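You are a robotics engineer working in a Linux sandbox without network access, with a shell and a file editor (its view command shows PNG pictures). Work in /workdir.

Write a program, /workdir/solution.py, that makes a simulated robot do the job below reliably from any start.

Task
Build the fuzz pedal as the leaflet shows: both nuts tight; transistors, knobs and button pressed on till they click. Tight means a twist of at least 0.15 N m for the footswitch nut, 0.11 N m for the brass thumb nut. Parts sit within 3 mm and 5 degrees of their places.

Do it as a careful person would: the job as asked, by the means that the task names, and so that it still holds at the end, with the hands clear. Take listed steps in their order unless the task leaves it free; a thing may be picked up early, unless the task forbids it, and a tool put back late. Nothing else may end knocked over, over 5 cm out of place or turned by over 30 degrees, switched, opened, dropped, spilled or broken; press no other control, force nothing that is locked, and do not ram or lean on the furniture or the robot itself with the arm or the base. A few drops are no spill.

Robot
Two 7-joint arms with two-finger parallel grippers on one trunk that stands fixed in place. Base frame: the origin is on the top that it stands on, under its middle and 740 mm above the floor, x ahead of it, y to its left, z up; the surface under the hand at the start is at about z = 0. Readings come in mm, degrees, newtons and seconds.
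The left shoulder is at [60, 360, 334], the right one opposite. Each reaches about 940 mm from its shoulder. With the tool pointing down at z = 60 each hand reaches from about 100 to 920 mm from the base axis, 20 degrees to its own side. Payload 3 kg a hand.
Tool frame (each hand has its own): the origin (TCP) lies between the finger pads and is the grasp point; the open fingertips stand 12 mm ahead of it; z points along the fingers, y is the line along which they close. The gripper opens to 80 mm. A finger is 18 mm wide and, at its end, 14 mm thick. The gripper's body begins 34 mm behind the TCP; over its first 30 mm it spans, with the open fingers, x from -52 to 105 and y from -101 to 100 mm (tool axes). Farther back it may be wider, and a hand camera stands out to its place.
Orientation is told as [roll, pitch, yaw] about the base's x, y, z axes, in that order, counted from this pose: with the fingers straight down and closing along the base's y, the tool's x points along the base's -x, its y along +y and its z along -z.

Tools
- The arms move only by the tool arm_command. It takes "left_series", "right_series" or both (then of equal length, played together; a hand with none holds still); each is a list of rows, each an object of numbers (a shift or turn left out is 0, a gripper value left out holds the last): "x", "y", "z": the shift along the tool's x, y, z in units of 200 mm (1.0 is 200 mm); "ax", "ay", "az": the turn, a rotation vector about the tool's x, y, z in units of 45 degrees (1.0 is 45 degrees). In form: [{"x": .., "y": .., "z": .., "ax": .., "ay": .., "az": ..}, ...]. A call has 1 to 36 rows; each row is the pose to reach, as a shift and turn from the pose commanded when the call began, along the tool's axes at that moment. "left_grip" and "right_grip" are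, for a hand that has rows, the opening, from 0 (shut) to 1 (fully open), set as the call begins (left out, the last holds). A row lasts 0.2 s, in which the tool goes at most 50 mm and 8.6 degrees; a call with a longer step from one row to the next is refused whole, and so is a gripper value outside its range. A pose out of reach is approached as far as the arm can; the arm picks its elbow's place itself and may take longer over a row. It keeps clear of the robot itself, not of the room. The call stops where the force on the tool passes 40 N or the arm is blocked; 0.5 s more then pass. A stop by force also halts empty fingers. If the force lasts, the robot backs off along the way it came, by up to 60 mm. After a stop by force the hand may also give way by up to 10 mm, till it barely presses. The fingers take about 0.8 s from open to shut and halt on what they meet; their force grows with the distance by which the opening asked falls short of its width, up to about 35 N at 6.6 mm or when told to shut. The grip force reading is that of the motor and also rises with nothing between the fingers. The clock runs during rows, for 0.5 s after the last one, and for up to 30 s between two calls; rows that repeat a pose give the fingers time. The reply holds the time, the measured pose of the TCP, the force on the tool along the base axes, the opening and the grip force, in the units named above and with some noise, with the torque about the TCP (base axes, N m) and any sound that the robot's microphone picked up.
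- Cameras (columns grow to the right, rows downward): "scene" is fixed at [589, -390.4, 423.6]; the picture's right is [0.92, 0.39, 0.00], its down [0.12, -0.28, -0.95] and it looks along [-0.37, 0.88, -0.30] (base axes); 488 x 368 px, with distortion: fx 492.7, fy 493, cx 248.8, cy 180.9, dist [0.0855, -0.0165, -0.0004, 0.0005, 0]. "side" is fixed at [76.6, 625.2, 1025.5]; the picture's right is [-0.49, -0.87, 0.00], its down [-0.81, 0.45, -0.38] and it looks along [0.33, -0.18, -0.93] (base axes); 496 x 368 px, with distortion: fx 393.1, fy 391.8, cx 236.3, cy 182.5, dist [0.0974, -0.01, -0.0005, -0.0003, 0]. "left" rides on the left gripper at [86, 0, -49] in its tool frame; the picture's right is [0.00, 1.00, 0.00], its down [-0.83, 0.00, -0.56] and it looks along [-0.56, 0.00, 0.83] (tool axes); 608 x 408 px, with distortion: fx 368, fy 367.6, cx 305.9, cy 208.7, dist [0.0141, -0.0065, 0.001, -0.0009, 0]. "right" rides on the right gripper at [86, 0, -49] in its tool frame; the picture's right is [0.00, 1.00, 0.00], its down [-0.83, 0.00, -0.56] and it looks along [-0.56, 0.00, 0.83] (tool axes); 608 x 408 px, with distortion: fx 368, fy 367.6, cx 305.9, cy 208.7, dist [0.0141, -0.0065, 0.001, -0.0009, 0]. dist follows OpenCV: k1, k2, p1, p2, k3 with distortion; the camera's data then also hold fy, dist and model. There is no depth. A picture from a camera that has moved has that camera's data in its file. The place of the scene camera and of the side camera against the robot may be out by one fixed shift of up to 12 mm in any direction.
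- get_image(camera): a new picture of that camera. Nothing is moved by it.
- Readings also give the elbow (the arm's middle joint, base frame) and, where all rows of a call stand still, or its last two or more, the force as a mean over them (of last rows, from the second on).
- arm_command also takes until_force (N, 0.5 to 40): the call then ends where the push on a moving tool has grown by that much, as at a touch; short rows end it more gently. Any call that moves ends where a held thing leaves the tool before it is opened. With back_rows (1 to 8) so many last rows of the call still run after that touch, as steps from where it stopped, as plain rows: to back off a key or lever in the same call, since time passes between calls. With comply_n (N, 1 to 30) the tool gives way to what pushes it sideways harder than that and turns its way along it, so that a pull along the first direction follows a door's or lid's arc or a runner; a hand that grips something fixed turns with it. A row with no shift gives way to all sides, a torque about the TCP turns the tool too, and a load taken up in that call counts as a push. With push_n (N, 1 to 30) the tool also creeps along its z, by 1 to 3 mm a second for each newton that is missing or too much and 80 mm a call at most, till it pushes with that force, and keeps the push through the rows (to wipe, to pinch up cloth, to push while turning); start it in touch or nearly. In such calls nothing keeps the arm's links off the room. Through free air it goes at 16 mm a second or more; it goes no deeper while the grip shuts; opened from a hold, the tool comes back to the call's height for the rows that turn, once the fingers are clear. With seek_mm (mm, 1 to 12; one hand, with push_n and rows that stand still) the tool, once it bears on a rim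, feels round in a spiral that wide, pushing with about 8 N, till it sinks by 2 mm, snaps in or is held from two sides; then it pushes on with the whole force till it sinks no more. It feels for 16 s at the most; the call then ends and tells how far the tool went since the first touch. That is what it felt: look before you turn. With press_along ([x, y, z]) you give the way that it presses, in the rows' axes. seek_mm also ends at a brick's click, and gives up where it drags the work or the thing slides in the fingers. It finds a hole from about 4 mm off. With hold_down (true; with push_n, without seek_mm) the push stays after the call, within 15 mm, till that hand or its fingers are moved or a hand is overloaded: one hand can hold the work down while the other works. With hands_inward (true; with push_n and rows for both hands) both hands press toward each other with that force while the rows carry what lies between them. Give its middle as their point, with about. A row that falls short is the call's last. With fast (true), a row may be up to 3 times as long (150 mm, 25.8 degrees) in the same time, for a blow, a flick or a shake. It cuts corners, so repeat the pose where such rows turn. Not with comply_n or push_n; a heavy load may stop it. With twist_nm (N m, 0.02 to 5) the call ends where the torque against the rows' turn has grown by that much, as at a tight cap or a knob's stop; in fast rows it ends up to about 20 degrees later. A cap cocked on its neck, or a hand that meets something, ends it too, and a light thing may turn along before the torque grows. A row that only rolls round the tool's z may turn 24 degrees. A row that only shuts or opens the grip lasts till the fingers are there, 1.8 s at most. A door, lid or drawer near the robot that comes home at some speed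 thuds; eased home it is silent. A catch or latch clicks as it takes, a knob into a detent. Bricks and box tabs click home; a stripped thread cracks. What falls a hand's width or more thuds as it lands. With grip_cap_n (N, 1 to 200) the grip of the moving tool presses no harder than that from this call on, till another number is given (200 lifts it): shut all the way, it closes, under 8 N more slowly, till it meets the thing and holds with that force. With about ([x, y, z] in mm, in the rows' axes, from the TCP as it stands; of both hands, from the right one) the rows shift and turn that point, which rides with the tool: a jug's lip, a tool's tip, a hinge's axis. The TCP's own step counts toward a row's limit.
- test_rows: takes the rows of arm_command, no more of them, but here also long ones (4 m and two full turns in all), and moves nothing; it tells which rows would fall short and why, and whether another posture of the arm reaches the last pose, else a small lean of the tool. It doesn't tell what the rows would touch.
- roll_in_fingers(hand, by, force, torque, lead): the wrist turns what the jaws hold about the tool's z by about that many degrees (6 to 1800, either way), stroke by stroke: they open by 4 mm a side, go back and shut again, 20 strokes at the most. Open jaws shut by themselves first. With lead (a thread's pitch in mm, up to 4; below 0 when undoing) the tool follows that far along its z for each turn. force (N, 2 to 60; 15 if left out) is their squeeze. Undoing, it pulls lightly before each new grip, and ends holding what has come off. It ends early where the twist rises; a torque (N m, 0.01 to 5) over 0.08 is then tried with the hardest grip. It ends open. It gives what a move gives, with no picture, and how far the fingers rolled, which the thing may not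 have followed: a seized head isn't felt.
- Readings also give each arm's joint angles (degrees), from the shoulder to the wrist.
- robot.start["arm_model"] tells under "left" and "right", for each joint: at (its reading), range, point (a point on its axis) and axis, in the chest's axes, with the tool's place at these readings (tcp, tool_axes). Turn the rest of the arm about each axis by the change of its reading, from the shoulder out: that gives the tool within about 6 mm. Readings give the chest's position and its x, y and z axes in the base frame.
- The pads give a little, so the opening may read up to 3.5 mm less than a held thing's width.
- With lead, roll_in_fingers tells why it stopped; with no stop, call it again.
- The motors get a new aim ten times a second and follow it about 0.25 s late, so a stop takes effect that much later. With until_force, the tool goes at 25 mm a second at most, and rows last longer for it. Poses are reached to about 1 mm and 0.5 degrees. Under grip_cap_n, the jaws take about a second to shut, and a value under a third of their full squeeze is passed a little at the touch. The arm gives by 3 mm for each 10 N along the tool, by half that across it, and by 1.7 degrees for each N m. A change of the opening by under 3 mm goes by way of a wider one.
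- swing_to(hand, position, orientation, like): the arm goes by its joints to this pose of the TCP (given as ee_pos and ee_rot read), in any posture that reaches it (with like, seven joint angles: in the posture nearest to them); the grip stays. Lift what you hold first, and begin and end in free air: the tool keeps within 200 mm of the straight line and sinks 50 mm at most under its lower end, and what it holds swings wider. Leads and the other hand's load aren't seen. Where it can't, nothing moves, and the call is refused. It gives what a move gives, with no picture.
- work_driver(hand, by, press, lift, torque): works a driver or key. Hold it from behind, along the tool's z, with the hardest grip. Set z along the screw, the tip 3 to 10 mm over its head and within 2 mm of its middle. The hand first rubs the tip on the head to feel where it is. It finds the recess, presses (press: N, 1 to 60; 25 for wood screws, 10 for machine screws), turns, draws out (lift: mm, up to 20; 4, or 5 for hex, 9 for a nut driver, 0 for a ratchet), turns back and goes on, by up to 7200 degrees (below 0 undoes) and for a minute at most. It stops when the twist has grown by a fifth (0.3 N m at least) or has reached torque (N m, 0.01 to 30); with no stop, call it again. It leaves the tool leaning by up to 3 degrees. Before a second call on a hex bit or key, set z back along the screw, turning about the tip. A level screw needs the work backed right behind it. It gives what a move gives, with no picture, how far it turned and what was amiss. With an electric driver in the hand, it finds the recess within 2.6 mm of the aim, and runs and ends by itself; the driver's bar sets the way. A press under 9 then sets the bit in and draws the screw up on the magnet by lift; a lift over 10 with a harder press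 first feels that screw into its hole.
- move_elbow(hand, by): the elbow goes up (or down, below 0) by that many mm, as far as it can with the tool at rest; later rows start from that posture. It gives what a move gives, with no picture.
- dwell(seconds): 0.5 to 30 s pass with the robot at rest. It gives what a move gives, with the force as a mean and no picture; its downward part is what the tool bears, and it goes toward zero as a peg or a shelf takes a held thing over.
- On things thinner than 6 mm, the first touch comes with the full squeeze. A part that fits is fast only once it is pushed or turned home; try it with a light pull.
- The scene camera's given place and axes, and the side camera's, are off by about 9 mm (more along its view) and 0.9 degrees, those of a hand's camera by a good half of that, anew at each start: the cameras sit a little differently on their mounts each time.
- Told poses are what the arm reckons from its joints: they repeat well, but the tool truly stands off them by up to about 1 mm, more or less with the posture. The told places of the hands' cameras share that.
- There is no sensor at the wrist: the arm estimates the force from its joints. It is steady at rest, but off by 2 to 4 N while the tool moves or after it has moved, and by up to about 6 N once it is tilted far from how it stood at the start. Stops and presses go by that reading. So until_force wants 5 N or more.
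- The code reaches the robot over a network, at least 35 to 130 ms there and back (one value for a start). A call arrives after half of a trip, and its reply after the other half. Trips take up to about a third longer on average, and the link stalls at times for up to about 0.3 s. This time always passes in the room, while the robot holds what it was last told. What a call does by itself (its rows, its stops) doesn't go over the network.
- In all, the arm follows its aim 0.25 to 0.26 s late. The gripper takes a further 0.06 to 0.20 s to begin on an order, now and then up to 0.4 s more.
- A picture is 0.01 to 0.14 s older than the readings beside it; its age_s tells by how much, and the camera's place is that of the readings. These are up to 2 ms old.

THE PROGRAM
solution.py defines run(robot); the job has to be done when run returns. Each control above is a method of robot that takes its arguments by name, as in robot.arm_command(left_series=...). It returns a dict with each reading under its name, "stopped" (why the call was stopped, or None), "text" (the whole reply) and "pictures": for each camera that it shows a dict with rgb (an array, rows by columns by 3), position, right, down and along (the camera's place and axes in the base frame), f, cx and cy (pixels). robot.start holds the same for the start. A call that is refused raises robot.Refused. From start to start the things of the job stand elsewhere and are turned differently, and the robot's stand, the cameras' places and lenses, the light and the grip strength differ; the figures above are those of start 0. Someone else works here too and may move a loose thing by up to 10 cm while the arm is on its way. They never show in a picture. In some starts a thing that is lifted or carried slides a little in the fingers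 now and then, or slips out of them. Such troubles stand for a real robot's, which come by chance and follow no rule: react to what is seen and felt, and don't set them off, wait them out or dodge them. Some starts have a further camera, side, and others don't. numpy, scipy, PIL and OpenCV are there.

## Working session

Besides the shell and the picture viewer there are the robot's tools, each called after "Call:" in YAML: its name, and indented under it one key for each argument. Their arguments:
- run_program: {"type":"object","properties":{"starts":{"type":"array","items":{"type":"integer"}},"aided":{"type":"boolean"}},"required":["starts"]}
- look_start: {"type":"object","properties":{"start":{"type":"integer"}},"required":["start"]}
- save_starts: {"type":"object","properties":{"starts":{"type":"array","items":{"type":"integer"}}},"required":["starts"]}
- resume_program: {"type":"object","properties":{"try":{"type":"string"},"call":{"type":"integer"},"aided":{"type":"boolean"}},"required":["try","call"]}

Start 0 reads:
t: 0.0
left_ee_pos: [66.7, 667.8, 347.8]
left_ee_rot: [-0.1, 0.1, -0.2]
left_force: [0.0, 0.0, 0.0]
left_wrist_torque: [0.0, 0.0, 0.0]
left_finger_gap: 80.1
left_grip_force: 0.1
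left_joint angles: [-87.7, -45.5, -0.9, 156.4, -0.8, 69.3, -88.2]
left_elbow: [52.0, 192.0, 613.9]
right_ee_pos: [484.6, 17.3, 309.6]
right_ee_rot: [-0.1, 0.1, 0.0]
right_force: [0.0, 0.0, 0.0]
right_wrist_torque: [0.0, 0.0, 0.0]
right_finger_gap: 80.1
right_grip_force: 0.0
right_joint angles: [37.3, 4.7, 4.4, 116.1, -0.4, 59.4, 41.9]
right_elbow: [142.2, -290.2, 642.1]
chest position: [-0.0, 0.2, 334.1]
chest axes: [[1.0, 0.0, 0.0], [0.0, 1.0, 0.0], [0.0, 0.0, 1.0]]
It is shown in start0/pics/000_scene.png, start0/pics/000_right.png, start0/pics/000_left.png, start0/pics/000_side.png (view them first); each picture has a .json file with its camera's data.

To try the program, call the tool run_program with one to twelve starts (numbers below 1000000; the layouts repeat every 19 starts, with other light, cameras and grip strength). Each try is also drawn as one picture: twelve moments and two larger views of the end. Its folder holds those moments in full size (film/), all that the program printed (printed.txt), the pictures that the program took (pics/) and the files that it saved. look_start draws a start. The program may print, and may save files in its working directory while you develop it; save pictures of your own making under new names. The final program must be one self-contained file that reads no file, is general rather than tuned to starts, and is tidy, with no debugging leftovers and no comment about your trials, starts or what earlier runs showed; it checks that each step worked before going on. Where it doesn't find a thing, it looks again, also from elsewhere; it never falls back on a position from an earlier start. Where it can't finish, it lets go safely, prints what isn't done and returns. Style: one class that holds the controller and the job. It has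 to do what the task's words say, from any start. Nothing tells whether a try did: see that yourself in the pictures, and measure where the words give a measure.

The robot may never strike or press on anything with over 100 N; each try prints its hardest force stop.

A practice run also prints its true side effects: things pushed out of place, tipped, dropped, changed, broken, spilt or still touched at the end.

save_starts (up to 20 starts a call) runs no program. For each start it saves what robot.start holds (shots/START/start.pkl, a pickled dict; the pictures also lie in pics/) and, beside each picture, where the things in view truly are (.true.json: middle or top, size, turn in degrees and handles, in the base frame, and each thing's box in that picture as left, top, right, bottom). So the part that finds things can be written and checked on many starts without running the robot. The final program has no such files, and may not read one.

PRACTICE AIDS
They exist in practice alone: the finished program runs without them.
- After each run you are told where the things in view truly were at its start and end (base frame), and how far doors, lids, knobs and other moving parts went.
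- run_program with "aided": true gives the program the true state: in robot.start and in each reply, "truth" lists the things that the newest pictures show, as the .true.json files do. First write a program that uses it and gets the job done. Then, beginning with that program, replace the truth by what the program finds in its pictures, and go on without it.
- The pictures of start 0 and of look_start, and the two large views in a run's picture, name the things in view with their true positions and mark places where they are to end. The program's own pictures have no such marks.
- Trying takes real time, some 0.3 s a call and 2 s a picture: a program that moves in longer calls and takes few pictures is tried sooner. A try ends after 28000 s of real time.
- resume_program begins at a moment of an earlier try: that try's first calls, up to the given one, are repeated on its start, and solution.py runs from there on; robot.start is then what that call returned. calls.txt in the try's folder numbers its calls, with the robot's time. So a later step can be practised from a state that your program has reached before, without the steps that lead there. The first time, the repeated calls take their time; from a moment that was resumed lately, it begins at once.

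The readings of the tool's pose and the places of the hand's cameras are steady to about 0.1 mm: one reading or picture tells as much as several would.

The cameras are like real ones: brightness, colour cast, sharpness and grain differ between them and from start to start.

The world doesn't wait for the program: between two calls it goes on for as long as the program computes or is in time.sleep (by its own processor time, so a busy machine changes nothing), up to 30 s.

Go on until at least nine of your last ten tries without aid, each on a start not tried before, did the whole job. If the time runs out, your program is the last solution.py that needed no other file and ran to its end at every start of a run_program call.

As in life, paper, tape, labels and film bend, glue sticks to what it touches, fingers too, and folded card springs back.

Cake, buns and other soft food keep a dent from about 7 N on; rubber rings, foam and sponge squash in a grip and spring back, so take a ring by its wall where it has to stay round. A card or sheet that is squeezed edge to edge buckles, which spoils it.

```bash
cd /workdir; ls -laR . | head -60; nproc; free -g; python3 -c "import numpy, scipy, cv2, PIL; print(numpy.__version__, scipy.__version__, cv2.__version__, PIL.__version__)"; python3 --version
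```

```text
.:
total 16
drwxr-xr-x  4 agent agent 4096 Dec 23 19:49 .
drwxr-xr-x 22 root  root  4096 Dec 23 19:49 ..
drwxr-xr-x  2 agent agent 4096 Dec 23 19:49 pics
drwxr-xr-x  3 agent agent 4096 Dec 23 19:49 start0

./pics:
total 8
drwxr-xr-x 2 agent agent 4096 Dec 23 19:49 .
drwxr-xr-x 4 agent agent 4096 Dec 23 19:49 ..

./start0:
total 12
drwxr-xr-x 3 agent agent 4096 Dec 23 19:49 .
drwxr-xr-x 4 agent agent 4096 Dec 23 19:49 ..
drwxr-xr-x 2 agent agent 4096 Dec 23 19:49 pics

./start0/pics:
total 1164
drwxr-xr-x 2 agent agent   4096 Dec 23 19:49 .
drwxr-xr-x 3 agent agent   4096 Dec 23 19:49 ..
-rw-r--r-- 1 agent agent    271 Jan  1  1970 000_left.json
-rw-r--r-- 1 agent agent 279663 Jan  1  1970 000_left.png
-rw-r--r-- 1 agent agent    268 Jan  1  1970 000_right.json
-rw-r--r-- 1 agent agent 340480 Jan  1  1970 000_right.png
-rw-r--r-- 1 agent agent    273 Jan  1  1970 000_scene.json
-rw-r--r-- 1 agent agent 283961 Jan  1  1970 000_scene.png
-rw-r--r-- 1 agent agent    272 Jan  1  1970 000_side.json
-rw-r--r-- 1 agent agent 251795 Jan  1  1970 000_side.png
2
               total        used        free      shared  buff/cache   available
Mem:               3           0           3           0           0           3
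Swap:              0           0           0
2.3.5 1.16.1 4.12.0 12.3.0
Python 3.13.15
```

View /workdir/start0/pics/000_scene.png

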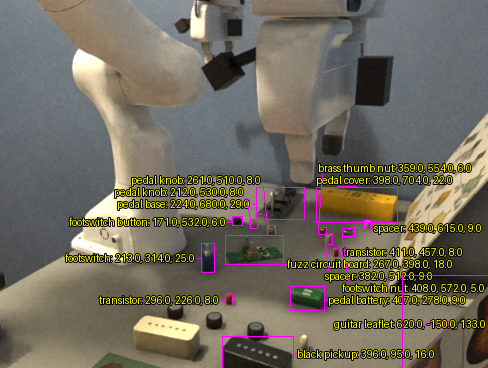

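View /workdir/start0/pics/000_right.png

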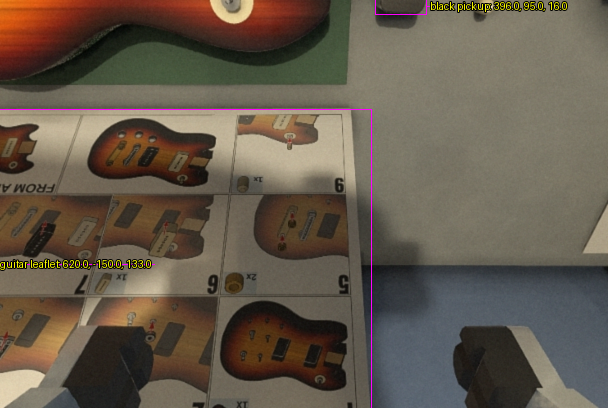

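View /workdir/start0/pics/000_left.png

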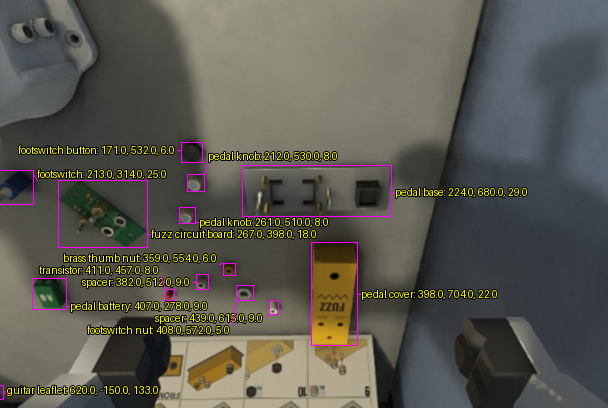

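View /workdir/start0/pics/000_side.png

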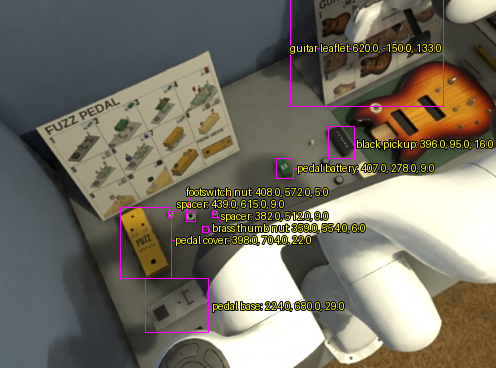

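Call:
save_starts:
  starts: [0,1,2,3,4,5,6,7,8,9,10,11,12,13,14,15,16,17,18]

```text
shots/0: start.pkl, pics/000_scene.true.json, pics/000_right.true.json, pics/000_left.true.json, pics/000_side.true.json
shots/1: start.pkl, pics/000_scene.true.json, pics/000_right.true.json, pics/000_left.true.json, pics/000_side.true.json
shots/2: start.pkl, pics/000_scene.true.json, pics/000_right.true.json, pics/000_left.true.json, pics/000_side.true.json
shots/3: start.pkl, pics/000_scene.true.json, pics/000_right.true.json, pics/000_left.true.json, pics/000_side.true.json
shots/4: start.pkl, pics/000_scene.true.json, pics/000_right.true.json, pics/000_left.true.json, pics/000_side.true.json
shots/5: start.pkl, pics/000_scene.true.json, pics/000_right.true.json, pics/000_left.true.json, pics/000_side.true.json
shots/6: start.pkl, pics/000_scene.true.json, pics/000_right.true.json, pics/000_left.true.json, pics/000_side.true.json
shots/7: start.pkl, pics/000_scene.true.json, pics/000_right.true.json, pics/000_left.true.json, pics/000_side.true.json
shots/8: start.pkl, pics/000_scene.true.json, pics/000_right.true.json, pics/000_left.true.json, pics/000_side.true.json
shots/9: start.pkl, pics/000_scene.true.json, pics/000_right.true.json, pics/000_left.true.json, pics/000_side.true.json
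shots/10: start.pkl, pics/000_scene.true.json, pics/000_right.true.json, pics/000_left.true.json, pics/000_side.true.json
shots/11: start.pkl, pics/000_scene.true.json, pics/000_right.true.json, pics/000_left.true.json, pics/000_side.true.json
shots/12: start.pkl, pics/000_scene.true.json, pics/000_right.true.json, pics/000_left.true.json, pics/000_side.true.json
shots/13: start.pkl, pics/000_scene.true.json, pics/000_right.true.json, pics/000_left.true.json, pics/000_side.true.json
shots/14: start.pkl, pics/000_scene.true.json, pics/000_right.true.json, pics/000_left.true.json, pics/000_side.true.json
shots/15: start.pkl, pics/000_scene.true.json, pics/000_right.true.json, pics/000_left.true.json, pics/000_side.true.json
shots/16: start.pkl, pics/000_scene.true.json, pics/000_right.true.json, pics/000_left.true.json, pics/000_side.true.json
shots/17: start.pkl, pics/000_scene.true.json, pics/000_right.true.json, pics/000_left.true.json, pics/000_side.true.json
shots/18: start.pkl, pics/000_scene.true.json, pics/000_right.true.json, pics/000_left.true.json, pics/000_side.true.json
```

```bash
cd /workdir; cat start0/pics/*.json; ls -R shots | head -40; cat shots/0/pics/*left*.true.json
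```

```text
{"position": [-19.4, 669.1, 397.6], "right": [0.003, 1.0, -0.0022], "down": [0.8281, -0.0013, 0.5606], "along": [0.5606, -0.0034, -0.8281], "f": 368.0, "cx": 305.9, "cy": 208.7, "fy": 367.6, "dist": [0.0141, -0.0065, 0.001, -0.0009, 0], "model": "radial", "age_s": 0.029}{"position": [398.0, 16.7, 360.2], "right": [0.0002, 1.0, -0.0017], "down": [0.8278, 0.0007, 0.561], "along": [0.561, -0.0015, -0.8278], "f": 368.0, "cx": 305.9, "cy": 208.7, "fy": 367.6, "dist": [0.0141, -0.0065, 0.001, -0.0009, 0], "model": "radial", "age_s": 0.045}{"position": [589.0, -390.4, 423.6], "right": [0.9218, 0.3876, 0.0], "down": [0.1165, -0.277, -0.9538], "along": [-0.3697, 0.8792, -0.3005], "f": 492.7, "cx": 248.8, "cy": 180.9, "fy": 493.0, "dist": [0.0855, -0.0165, -0.0004, 0.0005, 0], "model": "radial", "age_s": 0.032}{"position": [76.6, 625.2, 1025.5], "right": [-0.4857, -0.8741, 0.0], "down": [-0.8091, 0.4495, -0.3786], "along": [0.331, -0.1839, -0.9255], "f": 393.1, "cx": 236.3, "cy": 182.5, "fy": 391.8, "dist": [0.0974, -0.01, -0.0005, -0.0003, 0], "model": "radial", "age_s": 0.04}shots:
0
1
10
11
12
13
14
15
16
17
18
2
3
4
5
6
7
8
9

shots/0:
pics
start.pkl

shots/0/pics:
000_left.json
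000_left.png
000_left.true.json
000_right.json
000_right.png
000_right.true.json
000_scene.json
000_scene.png
000_scene.true.json
000_side.json
000_side.png
000_side.true.json

shots/1:
{"time_s": 0.0, "things": [{"name": "pedal base", "centre": [224.0, 680.0, 29.0], "size": [64.0, 180.0, 57.0], "yaw": -179.0, "tilt": 0, "foot_top_z": [0.0, 57.0], "box": [242, 165, 391, 216]}, {"name": "pedal battery", "centre": [407.0, 278.0, 9.0], "size": [26.0, 48.0, 18.0], "yaw": 88.0, "tilt": 0, "foot_top_z": [0.0, 18.0], "box": [32, 278, 66, 309]}, {"name": "fuzz circuit board", "centre": [267.0, 398.0, 18.0], "size": [46.0, 103.0, 36.0], "yaw": 128.0, "tilt": 0, "foot_top_z": [0.0, 36.0], "box": [58, 180, 147, 247]}, {"name": "spacer", "centre": [439.0, 615.0, 9.0], "size": [13.0, 13.0, 17.0], "yaw": 2.0, "tilt": 0, "foot_top_z": [0.0, 17.0], "box": [269, 300, 278, 314]}, {"name": "spacer", "centre": [382.0, 512.0, 9.0], "size": [13.0, 13.0, 17.0], "yaw": 148.0, "tilt": 0, "foot_top_z": [0.0, 17.0], "box": [196, 274, 208, 289]}, {"name": "footswitch", "centre": [213.0, 314.0, 25.0], "size": [20.0, 20.0, 50.0], "yaw": 126.0, "tilt": 0, "foot_top_z": [0.0, 50.0], "box": [-7, 170, 33, 204]}, {"name": "pedal cover", "centre": [398.0, 704.0, 22.0], "size": [56.0, 172.0, 43.0], "yaw": -91.0, "tilt": 0, "foot_top_z": [0.0, 43.0], "box": [311, 242, 357, 345]}, {"name": "transistor", "centre": [411.0, 457.0, 8.0], "size": [10.0, 10.0, 15.0], "yaw": 12.0, "tilt": 0, "foot_top_z": [0.0, 15.0], "box": [165, 289, 174, 300]}, {"name": "pedal knob", "centre": [212.0, 530.0, 8.0], "size": [17.0, 17.0, 15.0], "yaw": 126.0, "tilt": 0, "foot_top_z": [0.0, 15.0], "box": [187, 174, 204, 191]}, {"name": "transistor", "centre": [296.0, 226.0, 8.0], "size": [10.0, 10.0, 15.0], "yaw": 54.0, "tilt": 0, "foot_top_z":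 [0.0, 15.0]}, {"name": "pedal knob", "centre": [261.0, 510.0, 8.0], "size": [17.0, 17.0, 15.0], "yaw": -89.0, "tilt": 0, "foot_top_z": [0.0, 15.0], "box": [179, 207, 195, 223]}, {"name": "footswitch nut", "centre": [408.0, 572.0, 5.0], "size": [24.0, 24.0, 9.0], "yaw": 139.0, "tilt": 0, "foot_top_z": [0.0, 9.0], "box": [236, 285, 253, 300]}, {"name": "brass thumb nut", "centre": [359.0, 554.0, 6.0], "size": [16.0, 16.0, 11.0], "yaw": 83.0, "tilt": 0, "foot_top_z": [0.0, 11.0], "box": [223, 263, 235, 275]}, {"name": "footswitch button", "centre": [171.0, 532.0, 6.0], "size": [22.0, 22.0, 12.0], "yaw": -84.0, "tilt": 0, "foot_top_z": [0.0, 12.0], "box": [181, 142, 202, 162]}, {"name": "guitar leaflet", "centre": [620.0, -150.0, 133.0], "size": [420.0, 193.0, 265.0], "yaw": -90.0, "tilt": 0, "foot_top_z": [0.0, 265.0], "box": [-8, 385, 3, 399]}, {"name": "black pickup", "centre": [396.0, 95.0, 16.0], "size": [35.0, 85.0, 31.0], "yaw": -94.0, "tilt": 0, "foot_top_z": [0.0, 31.0]}]}
```

```bash
cd /workdir; cat > /tmp/a.py <<'E'
import pickle, json, glob, numpy as np
np.set_printoptions(suppress=True, precision=3, linewidth=200)
s=pickle.load(open('shots/0/start.pkl','rb'))
for k,v in s.items():
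    if k=='pictures':
        for c,p in v.items(): print(c,{a:(b if a!='rgb' else b.shape) for a,b in p.items()})
    else: print(k, v)
for i in range(19):
    s=pickle.load(open(f'shots/{i}/start.pkl','rb'))
    print('==',i,s['left_ee_pos'],s['left_ee_rot'],s['right_ee_pos'],s['right_ee_rot'],list(s['pictures']), s.get('chest position'), s['pictures']['left']['f'],s['pictures']['left']['rgb'].shape)
    seen=set()
    for f in sorted(glob.glob(f'shots/{i}/pics/*.true.json')):
        for t in json.load(open(f))['things']:
            key=(t['name'],tuple(t['centre']))
            if key in seen: continue
            seen.add(key)
            if i<3: print('   ',t['name'],t['centre'],t['size'],t['yaw'],t['tilt'], {k:v for k,v in t.items() if k not in('name','centre','size','yaw','tilt','box','foot_top_z')})
E
python3 /tmp/a.py
```

```text
stopped None
text t: 0.0
left_ee_pos: [66.7, 667.8, 347.8]
left_ee_rot: [-0.1, 0.1, -0.2]
left_force: [0.0, 0.0, 0.0]
left_wrist_torque: [0.0, 0.0, 0.0]
left_finger_gap: 80.1
left_grip_force: 0.1
left_joint angles: [-87.7, -45.5, -0.9, 156.4, -0.8, 69.3, -88.2]
left_elbow: [52.0, 192.0, 613.9]
right_ee_pos: [484.6, 17.3, 309.6]
right_ee_rot: [-0.1, 0.1, 0.0]
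right_force: [0.0, 0.0, 0.0]
right_wrist_torque: [0.0, 0.0, 0.0]
right_finger_gap: 80.1
right_grip_force: 0.0
right_joint angles: [37.3, 4.7, 4.4, 116.1, -0.4, 59.4, 41.9]
right_elbow: [142.2, -290.2, 642.1]
chest position: [-0.0, 0.2, 334.1]
chest axes: [[1.0, 0.0, 0.0], [0.0, 1.0, 0.0], [0.0, 0.0, 1.0]]
t 0.0
left_ee_pos [66.7, 667.8, 347.8]
left_ee_rot [-0.1, 0.1, -0.2]
left_force [0.0, 0.0, 0.0]
left_wrist_torque [0.0, 0.0, 0.0]
left_finger_gap 80.1
left_grip_force 0.1
left_joint angles [-87.7, -45.5, -0.9, 156.4, -0.8, 69.3, -88.2]
left_elbow [52.0, 192.0, 613.9]
right_ee_pos [484.6, 17.3, 309.6]
right_ee_rot [-0.1, 0.1, 0.0]
right_force [0.0, 0.0, 0.0]
right_wrist_torque [0.0, 0.0, 0.0]
right_finger_gap 80.1
right_grip_force 0.0
right_joint angles [37.3, 4.7, 4.4, 116.1, -0.4, 59.4, 41.9]
right_elbow [142.2, -290.2, 642.1]
chest position [-0.0, 0.2, 334.1]
chest axes [[1.0, 0.0, 0.0], [0.0, 1.0, 0.0], [0.0, 0.0, 1.0]]
scene {'position': array([ 589. , -390.4,  423.6]), 'right': array([0.922, 0.388, 0.   ]), 'down': array([ 0.117, -0.277, -0.954]), 'along': array([-0.37 ,  0.879, -0.3  ]), 'f': 492.7, 'cx': 248.8, 'cy': 180.9, 'fy': 493.0, 'dist': array([ 0.086, -0.017, -0.   ,  0.001,  0.   ]), 'model': 'radial', 'age_s': 0.032, 'rgb': (368, 488, 3)}
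right {'position': array([398. ,  16.7, 360.2]), 'right': array([ 0.   ,  1.   , -0.002]), 'down': array([0.828, 0.001, 0.561]), 'along': array([ 0.561, -0.002, -0.828]), 'f': 368.0, 'cx': 305.9, 'cy': 208.7, 'fy': 367.6, 'dist': array([ 0.014, -0.006,  0.001, -0.001,  0.   ]), 'model': 'radial', 'age_s': 0.045, 'rgb': (408, 608, 3)}
left {'position': array([-19.4, 669.1, 397.6]), 'right': array([ 0.003,  1.   , -0.002]), 'down': array([ 0.828, -0.001,  0.561]), 'along': array([ 0.561, -0.003, -0.828]), 'f': 368.0, 'cx': 305.9, 'cy': 208.7, 'fy': 367.6, 'dist': array([ 0.014, -0.006,  0.001, -0.001,  0.   ]), 'model': 'radial', 'age_s': 0.029, 'rgb': (408, 608, 3)}
side {'position': array([  76.6,  625.2, 1025.5]), 'right': array([-0.486, -0.874,  0.   ]), 'down': array([-0.809,  0.45 , -0.379]), 'along': array([ 0.331, -0.184, -0.925]), 'f': 393.1, 'cx': 236.3, 'cy': 182.5, 'fy': 391.8, 'dist': array([ 0.097, -0.01 , -0.001, -0.   ,  0.   ]), 'model': 'radial', 'age_s': 0.04, 'rgb': (368, 496, 3)}
arm_model {'left': {'at': [-87.66, -45.55, -0.9, 156.36, -0.79, 69.3, -88.16], 'range': [[-164.0, 164.0], [-99.0, 99.0], [-164.0, 164.0], [6.0, 174.0], [-164.0, 164.0], [-33.0, 179.0], [-209.0, 119.0]], 'point': [[60.0, 360.0, 0.0], [60.0, 360.0, 0.0], [50.8, 134.6, 221.3], [51.9, 192.4, 280.2], [64.1, 580.5, 220.9], [64.1, 580.5, 220.9], [67.0, 668.2, 113.7]], 'axis': [[0.0, 0.0, -1.0], [-0.9992, 0.0408, 0.0], [0.0291, 0.7132, -0.7003], [-0.9995, 0.0299, -0.0112], [-0.0319, -0.9342, 0.3553], [-0.9994, 0.0348, 0.0018], [0.0018, 0.0019, 1.0]], 'slides': [False, False, False, False, False, False, False], 'tcp': [66.8, 668.0, 13.7], 'tool_axes': [[-1.0, 0.0026, 0.0018], [0.0026, 1.0, -0.002], [-0.0018, -0.0019, -1.0]]}, 'right': {'at': [37.35, 4.71, 4.37, 116.06, -0.44, 59.36, 41.91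], 'range': [[-164.0, 164.0], [-99.0, 99.0], [-164.0, 164.0], [6.0, 174.0], [-164.0, 164.0], [-33.0, 179.0], [-209.0, 119.0]], 'point': [[60.0, -360.0, 0.0], [60.0, -360.0, 0.0], [80.6, -344.3, 315.0], [142.0, -289.5, 308.2], [419.3, -41.3, 182.7], [419.3, -41.3, 182.7], [484.7, 17.3, 75.5]], 'axis': [[0.0, 0.0, 1.0], [-0.6066, 0.795, 0.0], [0.0653, 0.0498, 0.9966], [-0.6653, 0.7466, 0.0063], [0.6395, 0.5741, -0.5114], [-0.6682, 0.744, -0.0003], [-0.0013, -0.0016, -1.0]], 'slides': [False, False, False, False, False, False, False], 'tcp': [484.5, 17.1, -24.5], 'tool_axes': [[-1.0, -0.0003, 0.0013], [-0.0003, 1.0, -0.0016], [-0.0013, -0.0016, -1.0]]}}
== 0 [66.7, 667.8, 347.8] [-0.1, 0.1, -0.2] [484.6, 17.3, 309.6] [-0.1, 0.1, 0.0] ['scene', 'right', 'left', 'side'] [-0.0, 0.2, 334.1] 368.0 (408, 608, 3)
    pedal base [224.0, 680.0, 29.0] [64.0, 180.0, 57.0] -179.0 0 {}
    pedal battery [407.0, 278.0, 9.0] [26.0, 48.0, 18.0] 88.0 0 {}
    fuzz circuit board [267.0, 398.0, 18.0] [46.0, 103.0, 36.0] 128.0 0 {}
    spacer [439.0, 615.0, 9.0] [13.0, 13.0, 17.0] 2.0 0 {}
    spacer [382.0, 512.0, 9.0] [13.0, 13.0, 17.0] 148.0 0 {}
    footswitch [213.0, 314.0, 25.0] [20.0, 20.0, 50.0] 126.0 0 {}
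    pedal cover [398.0, 704.0, 22.0] [56.0, 172.0, 43.0] -91.0 0 {}
    transistor [411.0, 457.0, 8.0] [10.0, 10.0, 15.0] 12.0 0 {}
    pedal knob [212.0, 530.0, 8.0] [17.0, 17.0, 15.0] 126.0 0 {}
    transistor [296.0, 226.0, 8.0] [10.0, 10.0, 15.0] 54.0 0 {}
    pedal knob [261.0, 510.0, 8.0] [17.0, 17.0, 15.0] -89.0 0 {}
    footswitch nut [408.0, 572.0, 5.0] [24.0, 24.0, 9.0] 139.0 0 {}
    brass thumb nut [359.0, 554.0, 6.0] [16.0, 16.0, 11.0] 83.0 0 {}
    footswitch button [171.0, 532.0, 6.0] [22.0, 22.0, 12.0] -84.0 0 {}
    guitar leaflet [620.0, -150.0, 133.0] [420.0, 193.0, 265.0] -90.0 0 {}
    black pickup [396.0, 95.0, 16.0] [35.0, 85.0, 31.0] -94.0 0 {}
== 1 [348.5, 437.7, 348.1] [0.0, 0.0, -0.3] [530.6, 3.2, 317.2] [-0.1, 0.0, -0.1] ['scene', 'right', 'left', 'side'] [0.2, 0.0, 333.9] 368.0 (408, 608, 3)
    pedal base [254.0, 181.0, 29.0] [64.0, 180.0, 57.0] -105.0 0 {}
    pedal battery [425.0, 124.0, 9.0] [26.0, 48.0, 18.0] 81.0 0 {}
    fuzz circuit board [414.0, 41.0, 18.0] [46.0, 103.0, 36.0] 87.0 0 {}
    spacer [468.0, -38.0, 9.0] [13.0, 13.0, 17.0] 107.0 0 {}
    spacer [97.0, 52.0, 9.0] [13.0, 13.0, 17.0] -55.0 0 {}
    footswitch [495.0, -82.0, 25.0] [20.0, 20.0, 50.0] 51.0 0 {}
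    pedal cover [347.0, 280.0, 22.0] [56.0, 172.0, 43.0] -88.0 0 {}
    transistor [311.0, 3.0, 8.0] [10.0, 10.0, 15.0] 75.0 0 {}
    pedal knob [232.0, 332.0, 8.0] [17.0, 17.0, 15.0] 67.0 0 {}
    transistor [325.0, 58.0, 8.0] [10.0, 10.0, 15.0] 25.0 0 {}
    pedal knob [204.0, 282.0, 8.0] [17.0, 17.0, 15.0] -14.0 0 {}
    footswitch nut [494.0, 486.0, 5.0] [24.0, 24.0, 9.0] -106.0 0 {}
    brass thumb nut [355.0, 356.0, 6.0] [16.0, 16.0, 11.0] -53.0 0 {}
    footswitch button [290.0, 382.0, 6.0] [22.0, 22.0, 12.0] -141.0 0 {}
    pedal leaflet [622.0, 141.0, 133.0] [420.0, 193.0, 265.0] -90.0 0 {}
    switch tip [436.0, -135.0, 9.0] [11.0, 11.0, 18.0] -90.0 0 {}
== 2 [445.8, 502.2, 333.8] [0.0, 0.0, 0.0] [485.4, 10.8, 319.2] [-0.1, 0.0, 0.0] ['scene', 'right', 'left', 'side'] [0.1, 0.1, 333.9] 368.0 (408, 608, 3)
    pedal base [313.0, 183.0, 29.0] [64.0, 180.0, 57.0] -86.0 0 {}
    pedal battery [438.0, 264.0, 9.0] [26.0, 48.0, 18.0] 89.0 0 {}
    fuzz circuit board [319.0, 403.0, 18.0] [46.0, 103.0, 36.0] -67.0 0 {}
    spacer [266.0, 48.0, 9.0] [13.0, 13.0, 17.0] -40.0 0 {}
    spacer [477.0, 159.0, 9.0] [13.0, 13.0, 17.0] -134.0 0 {}
    footswitch [331.0, 304.0, 25.0] [20.0, 20.0, 50.0] 2.0 0 {}
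    pedal cover [459.0, 393.0, 22.0] [56.0, 172.0, 43.0] 177.0 0 {}
    transistor [209.0, 416.0, 8.0] [10.0, 10.0, 15.0] 64.0 0 {}
    pedal knob [135.0, 436.0, 8.0] [17.0, 17.0, 15.0] -178.0 0 {}
    transistor [496.0, 196.0, 8.0] [10.0, 10.0, 15.0] 79.0 0 {}
    pedal knob [183.0, 267.0, 8.0] [17.0, 17.0, 15.0] -23.0 0 {}
    footswitch nut [444.0, 525.0, 5.0] [24.0, 24.0, 9.0] 117.0 0 {}
    brass thumb nut [304.0, 545.0, 6.0] [16.0, 16.0, 11.0] 101.0 0 {}
    footswitch button [349.0, 531.0, 6.0] [22.0, 22.0, 12.0] 172.0 0 {}
    switch tip [436.0, -35.0, 9.0] [11.0, 11.0, 18.0] -90.0 0 {}
    control knob [366.0, -35.0, 8.0] [25.0, 25.0, 15.0] -90.0 0 {}
== 3 [267.0, 404.9, 348.0] [0.0, 0.0, 0.0] [573.8, 87.1, 311.0] [0.0, 0.0, 0.1] ['scene', 'right', 'left', 'side'] [0.0, -0.0, 333.9] 368.0 (408, 608, 3)
== 4 [290.4, 388.9, 348.3] [0.1, 0.1, 0.0] [565.0, 73.1, 327.1] [0.0, 0.0, 0.0] ['scene', 'right', 'left', 'side'] [0.1, 0.1, 333.9] 368.0 (408, 608, 3)
== 5 [451.3, 394.7, 303.4] [0.0, -0.1, 0.0] [648.5, 16.5, 298.2] [0.1, 0.1, 0.1] ['scene', 'right', 'left', 'side'] [-0.2, -0.0, 333.8] 368.0 (408, 608, 3)
== 6 [470.2, 338.5, 303.7] [0.0, -0.1, 0.0] [555.8, -64.8, 302.7] [0.0, 0.0, 0.0] ['scene', 'right', 'left', 'side'] [-0.1, -0.2, 334.0] 368.0 (408, 608, 3)
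== 7 [408.9, 442.6, 298.3] [0.0, 0.0, 0.0] [541.9, -37.7, 330.7] [0.0, 0.0, -0.1] ['scene', 'right', 'left', 'side'] [-0.1, -0.1, 333.9] 368.0 (408, 608, 3)
== 8 [380.0, 411.4, 289.8] [0.0, 0.0, 0.0] [613.5, 2.5, 261.3] [0.0, 0.0, 0.0] ['scene', 'right', 'left', 'side'] [-0.0, 0.0, 334.0] 368.0 (408, 608, 3)
== 9 [383.0, 405.9, 276.7] [0.1, 0.1, -0.1] [483.8, 37.6, 289.6] [0.0, 0.0, 0.0] ['scene', 'right', 'left', 'side'] [0.0, -0.0, 334.1] 368.0 (408, 608, 3)
== 10 [350.1, 436.7, 252.9] [0.0, 0.0, -0.1] [485.0, 10.3, 333.4] [0.0, 0.0, 0.0] ['scene', 'right', 'left', 'side'] [0.1, -0.1, 334.1] 368.0 (408, 608, 3)
== 11 [309.3, 416.0, 343.9] [0.0, 0.0, 0.0] [514.8, 83.3, 276.7] [0.0, 0.0, 0.0] ['scene', 'right', 'left', 'side'] [-0.1, -0.1, 333.9] 368.0 (408, 608, 3)
== 12 [263.3, 407.6, 336.2] [0.0, 0.0, 0.0] [618.1, 81.1, 281.5] [0.0, 0.0, 0.0] ['scene', 'right', 'left', 'side'] [0.1, -0.0, 334.1] 368.0 (408, 608, 3)
== 13 [325.8, 414.6, 347.2] [0.0, 0.0, 0.0] [572.6, 29.6, 264.0] [0.0, 0.0, 0.0] ['scene', 'right', 'left', 'side'] [0.1, -0.1, 334.1] 368.0 (408, 608, 3)
== 14 [286.7, 391.3, 336.0] [0.0, 0.2, 0.2] [485.5, 17.4, 339.0] [0.1, 0.0, -0.1] ['scene', 'right', 'left', 'side'] [0.0, 0.2, 334.0] 368.0 (408, 608, 3)
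== 15 [469.2, 360.0, 341.2] [0.0, 0.0, 0.0] [588.2, 1.5, 279.6] [0.0, 0.0, 0.0] ['scene', 'right', 'left', 'side'] [0.1, 0.1, 333.8] 368.0 (408, 608, 3)
== 16 [328.1, 428.7, 348.1] [0.0, 0.0, 0.0] [599.3, 2.3, 320.4] [0.0, 0.0, 0.0] ['scene', 'right', 'left', 'side'] [0.1, -0.2, 334.2] 368.0 (408, 608, 3)
== 17 [476.6, 500.5, 347.6] [0.0, 0.0, 0.0] [476.2, 94.3, 249.3] [0.0, 0.0, 0.0] ['scene', 'right', 'left', 'side'] [0.1, -0.0, 334.2] 368.0 (408, 608, 3)
== 18 [419.3, 559.0, 348.0] [0.0, 0.0, 0.0] [694.5, -360.2, 240.7] [0.0, 0.0, 0.0] ['scene', 'right', 'left', 'side'] [-0.1, -0.0, 334.1] 368.0 (408, 608, 3)
```

```bash
cd /workdir; cat > /tmp/a.py <<'E'
import pickle, json, glob, numpy as np
import cv2
np.set_printoptions(suppress=True, precision=3, linewidth=200)
W=400
tiles=[]
allt={}
for i in range(19):
    seen=set(); ts=[]
    for f in sorted(glob.glob(f'shots/{i}/pics/*.true.json')):
        for t in json.load(open(f))['things']:
            key=(t['name'],tuple(t['centre']))
            if key in seen: continue
            seen.add(key); ts.append(t)
    allt[i]=ts
    im=np.full((330,400,3),255,np.uint8)
    def P(x,y): return (int(400-(y+200)*0.37),int(330-(x+50)*0.37))
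    for t in ts:
        c=t['centre'];s=t['size'];a=np.radians(t['yaw'])
        pts=[P(c[0]+u*s[0]/2*np.cos(a)-v*s[1]/2*np.sin(a),c[1]+u*s[0]/2*np.sin(a)+v*s[1]/2*np.cos(a)) for u,v in((1,1),(1,-1),(-1,-1),(-1,1))]
        col={'pedal base':(128,128,128),'pedal cover':(0,180,230),'fuzz circuit board':(0,150,0),'transistor':(0,0,255),'footswitch':(255,0,0),'pedal battery':(100,200,0)}.get(t['name'],(0,0,0))
        if 'guitar' in t['name'] or 'pickup' in t['name'] or 'control' in t['name'] or 'tip' in t['name']: col=(255,0,255)
        cv2.polylines(im,[np.array(pts)],True,col,1)
        if t['name'] in('pedal base','pedal cover'): cv2.circle(im,P(c[0]-s[1]/2*np.sin(a),c[1]+s[1]/2*np.cos(a)),3,col,-1)
    cv2.circle(im,P(60,360),10,(0,0,0),1);cv2.putText(im,str(i),(5,20),0,0.7,(0,0,0),2)
    cv2.rectangle(im,(0,0),(399,329),(0,0,0))
    tiles.append(im)
    print(i,[(t['name'],t['centre'][:2],t['yaw']) for t in ts if t['name'] in('pedal base','pedal cover','pedal leaflet')], len(ts), set(t['tilt'] for t in ts))
tiles.append(tiles[0]*0)
cv2.imwrite('pics/layouts.png',np.vstack([np.hstack(tiles[r*4:r*4+4]) for r in range(5)]))
names=set(t['name'] for ts in allt.values() for t in ts); print(names)
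E
python3 /tmp/a.py
```

```text
0 [('pedal base', [224.0, 680.0], -179.0), ('pedal cover', [398.0, 704.0], -91.0)] 16 {0}
1 [('pedal base', [254.0, 181.0], -105.0), ('pedal cover', [347.0, 280.0], -88.0), ('pedal leaflet', [622.0, 141.0], -90.0)] 16 {0}
2 [('pedal base', [313.0, 183.0], -86.0), ('pedal cover', [459.0, 393.0], 177.0)] 16 {0}
3 [('pedal base', [286.0, 208.0], 92.0), ('pedal cover', [378.0, 411.0], -155.0), ('pedal leaflet', [601.0, 221.0], -88.0)] 16 {0}
4 [('pedal base', [308.0, 112.0], 2.0), ('pedal cover', [444.0, 371.0], -3.0), ('pedal leaflet', [617.0, 96.0], -90.0)] 16 {0}
5 [('pedal base', [412.0, 138.0], 88.0), ('pedal cover', [118.0, 158.0], -158.0), ('pedal leaflet', [620.0, 170.0], -90.0)] 16 {0}
6 [('pedal base', [377.0, 163.0], -90.0), ('pedal cover', [317.0, 328.0], -92.0), ('pedal leaflet', [609.0, 150.0], -86.0)] 16 {0}
7 [('pedal base', [396.0, 163.0], -75.0), ('pedal cover', [347.0, 288.0], 84.0), ('pedal leaflet', [613.0, 176.0], -89.0)] 16 {0}
8 [('pedal base', [266.0, 181.0], 85.0), ('pedal cover', [317.0, 283.0], -95.0), ('pedal leaflet', [611.0, 180.0], -90.0)] 16 {0}
9 [('pedal base', [362.0, 454.0], -67.0), ('pedal cover', [356.0, 280.0], -112.0), ('pedal leaflet', [620.0, 240.0], -89.0)] 16 {0}
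10 [('pedal base', [188.0, 167.0], -115.0), ('pedal cover', [417.0, 287.0], 112.0), ('pedal leaflet', [623.0, 183.0], -90.0)] 16 {0}
11 [('pedal base', [321.0, 184.0], 97.0), ('pedal cover', [357.0, 361.0], -21.0), ('pedal leaflet', [612.0, 170.0], -90.0)] 16 {0}
12 [('pedal base', [321.0, 201.0], -84.0), ('pedal cover', [378.0, 338.0], -101.0), ('pedal leaflet', [608.0, 166.0], -93.0)] 16 {0}
13 [('pedal base', [310.0, 176.0], -92.0), ('pedal cover', [298.0, 329.0], -89.0), ('pedal leaflet', [620.0, 170.0], -90.0)] 16 {0}
14 [('pedal base', [361.0, 171.0], -82.0), ('pedal cover', [335.0, 368.0], -26.0), ('pedal leaflet', [620.0, 170.0], -90.0)] 16 {0}
15 [('pedal base', [343.0, 181.0], -91.0), ('pedal cover', [355.0, 307.0], 110.0), ('pedal leaflet', [611.0, 181.0], -87.0)] 16 {0}
16 [('pedal base', [122.0, 129.0], -16.0), ('pedal cover', [359.0, 478.0], -93.0), ('pedal leaflet', [613.0, 52.0], -90.0)] 16 {0}
17 [('pedal base', [289.0, 242.0], -81.0), ('pedal cover', [291.0, 356.0], -85.0), ('pedal leaflet', [570.0, 270.0], -90.0)] 16 {0}
18 [('pedal base', [461.0, 733.0], -90.0), ('pedal cover', [140.0, 627.0], -78.0), ('pedal leaflet', [620.0, 470.0], -90.0)] 16 {0}
{'control knob', 'footswitch', 'guitar bridge', 'spacer', 'brass thumb nut', 'pedal base', 'switch tip', 'tailpiece', 'fuzz circuit board', 'footswitch button', 'pedal leaflet', 'pedal battery', 'footswitch nut', 'black pickup', 'pedal knob', 'transistor', 'pedal cover', 'guitar leaflet'}
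```

View /workdir/pics/layouts.png

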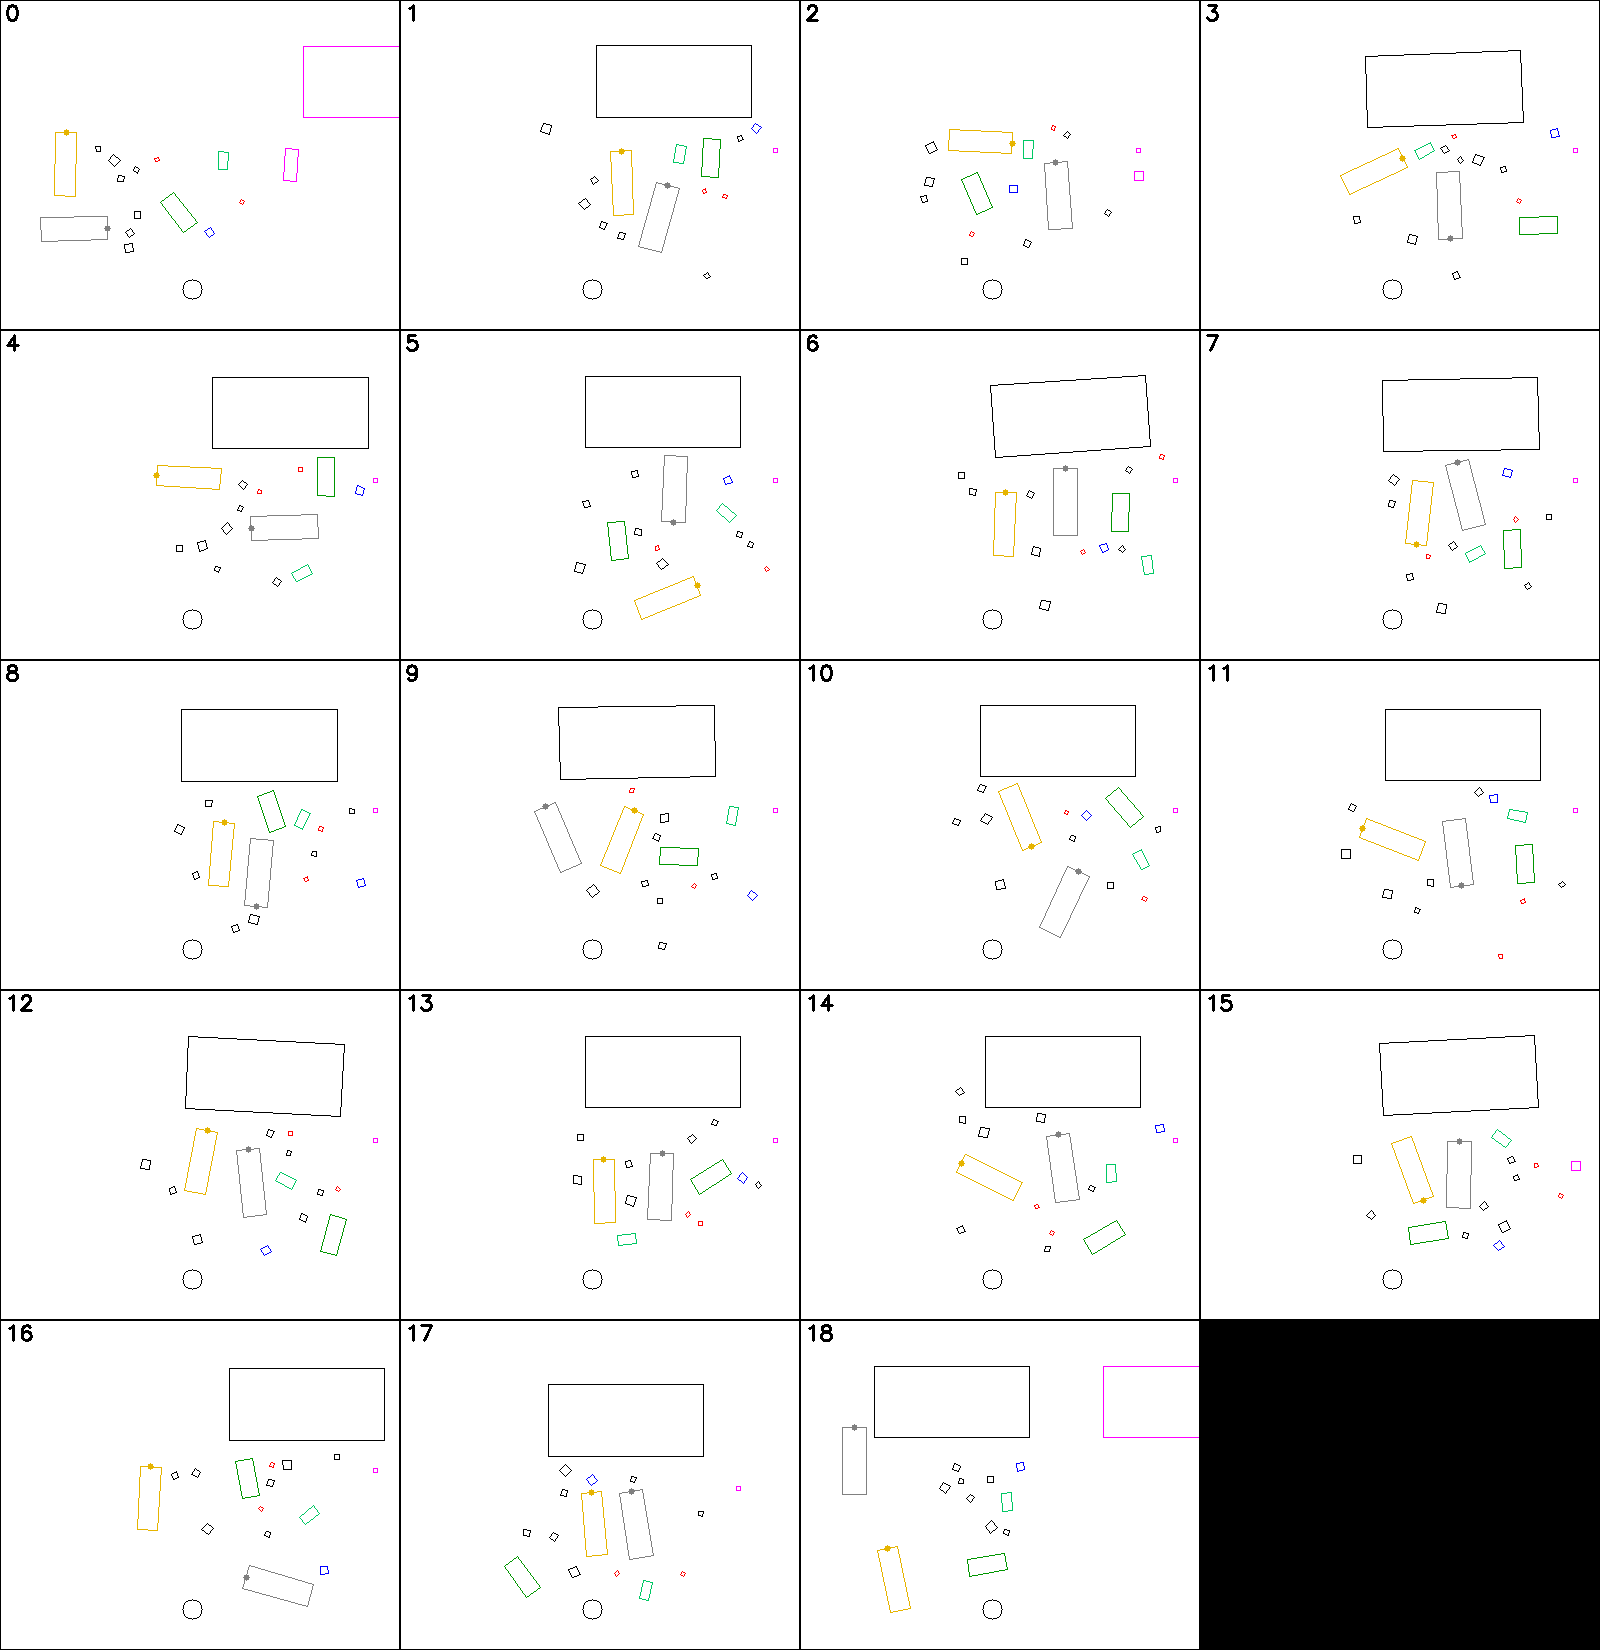

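Call:
look_start:
  start: 2

```text
t: 0.0
left_ee_pos: [445.8, 502.2, 333.8]
left_ee_rot: [0.0, 0.0, 0.0]
left_force: [0.0, 0.0, 0.0]
left_wrist_torque: [0.0, 0.0, 0.0]
left_finger_gap: 79.9
left_grip_force: 0.0
left_joint angles: [-20.3, -23.8, 0.1, 143.0, 0.0, 60.8, -20.3]
left_elbow: [11.2, 341.9, 656.0]
right_ee_pos: [485.4, 10.8, 319.2]
right_ee_rot: [-0.1, 0.0, 0.0]
right_force: [0.0, 0.0, 0.0]
right_wrist_torque: [0.0, 0.0, 0.0]
right_finger_gap: 79.9
right_grip_force: 0.1
right_joint angles: [36.5, 3.6, 4.7, 116.0, -0.4, 60.5, 41.4]
right_elbow: [138.1, -294.0, 643.9]
chest position: [0.1, 0.1, 333.9]
chest axes: [[1.0, 0.0, 0.0], [0.0, 1.0, 0.0], [0.0, 0.0, 1.0]]
pictures: runs/002_start2/pics/000_scene.png, runs/002_start2/pics/000_right.png, runs/002_start2/pics/000_left.png, runs/002_start2/pics/000_side.png
```

```bash
cd /workdir; cat > /tmp/a.py <<'E'
import cv2, numpy as np
for cam in ('left','scene','side'):
    ims=[cv2.resize(cv2.imread(f'shots/{i}/pics/000_{cam}.png'),(488,368 if cam!='left' else 328)) for i in range(1,17)]
    cv2.imwrite(f'pics/all_{cam}.png',np.vstack([np.hstack(ims[r*4:r*4+4]) for r in range(4)]))
E
python3 /tmp/a.py
```

```text
(no output)
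```

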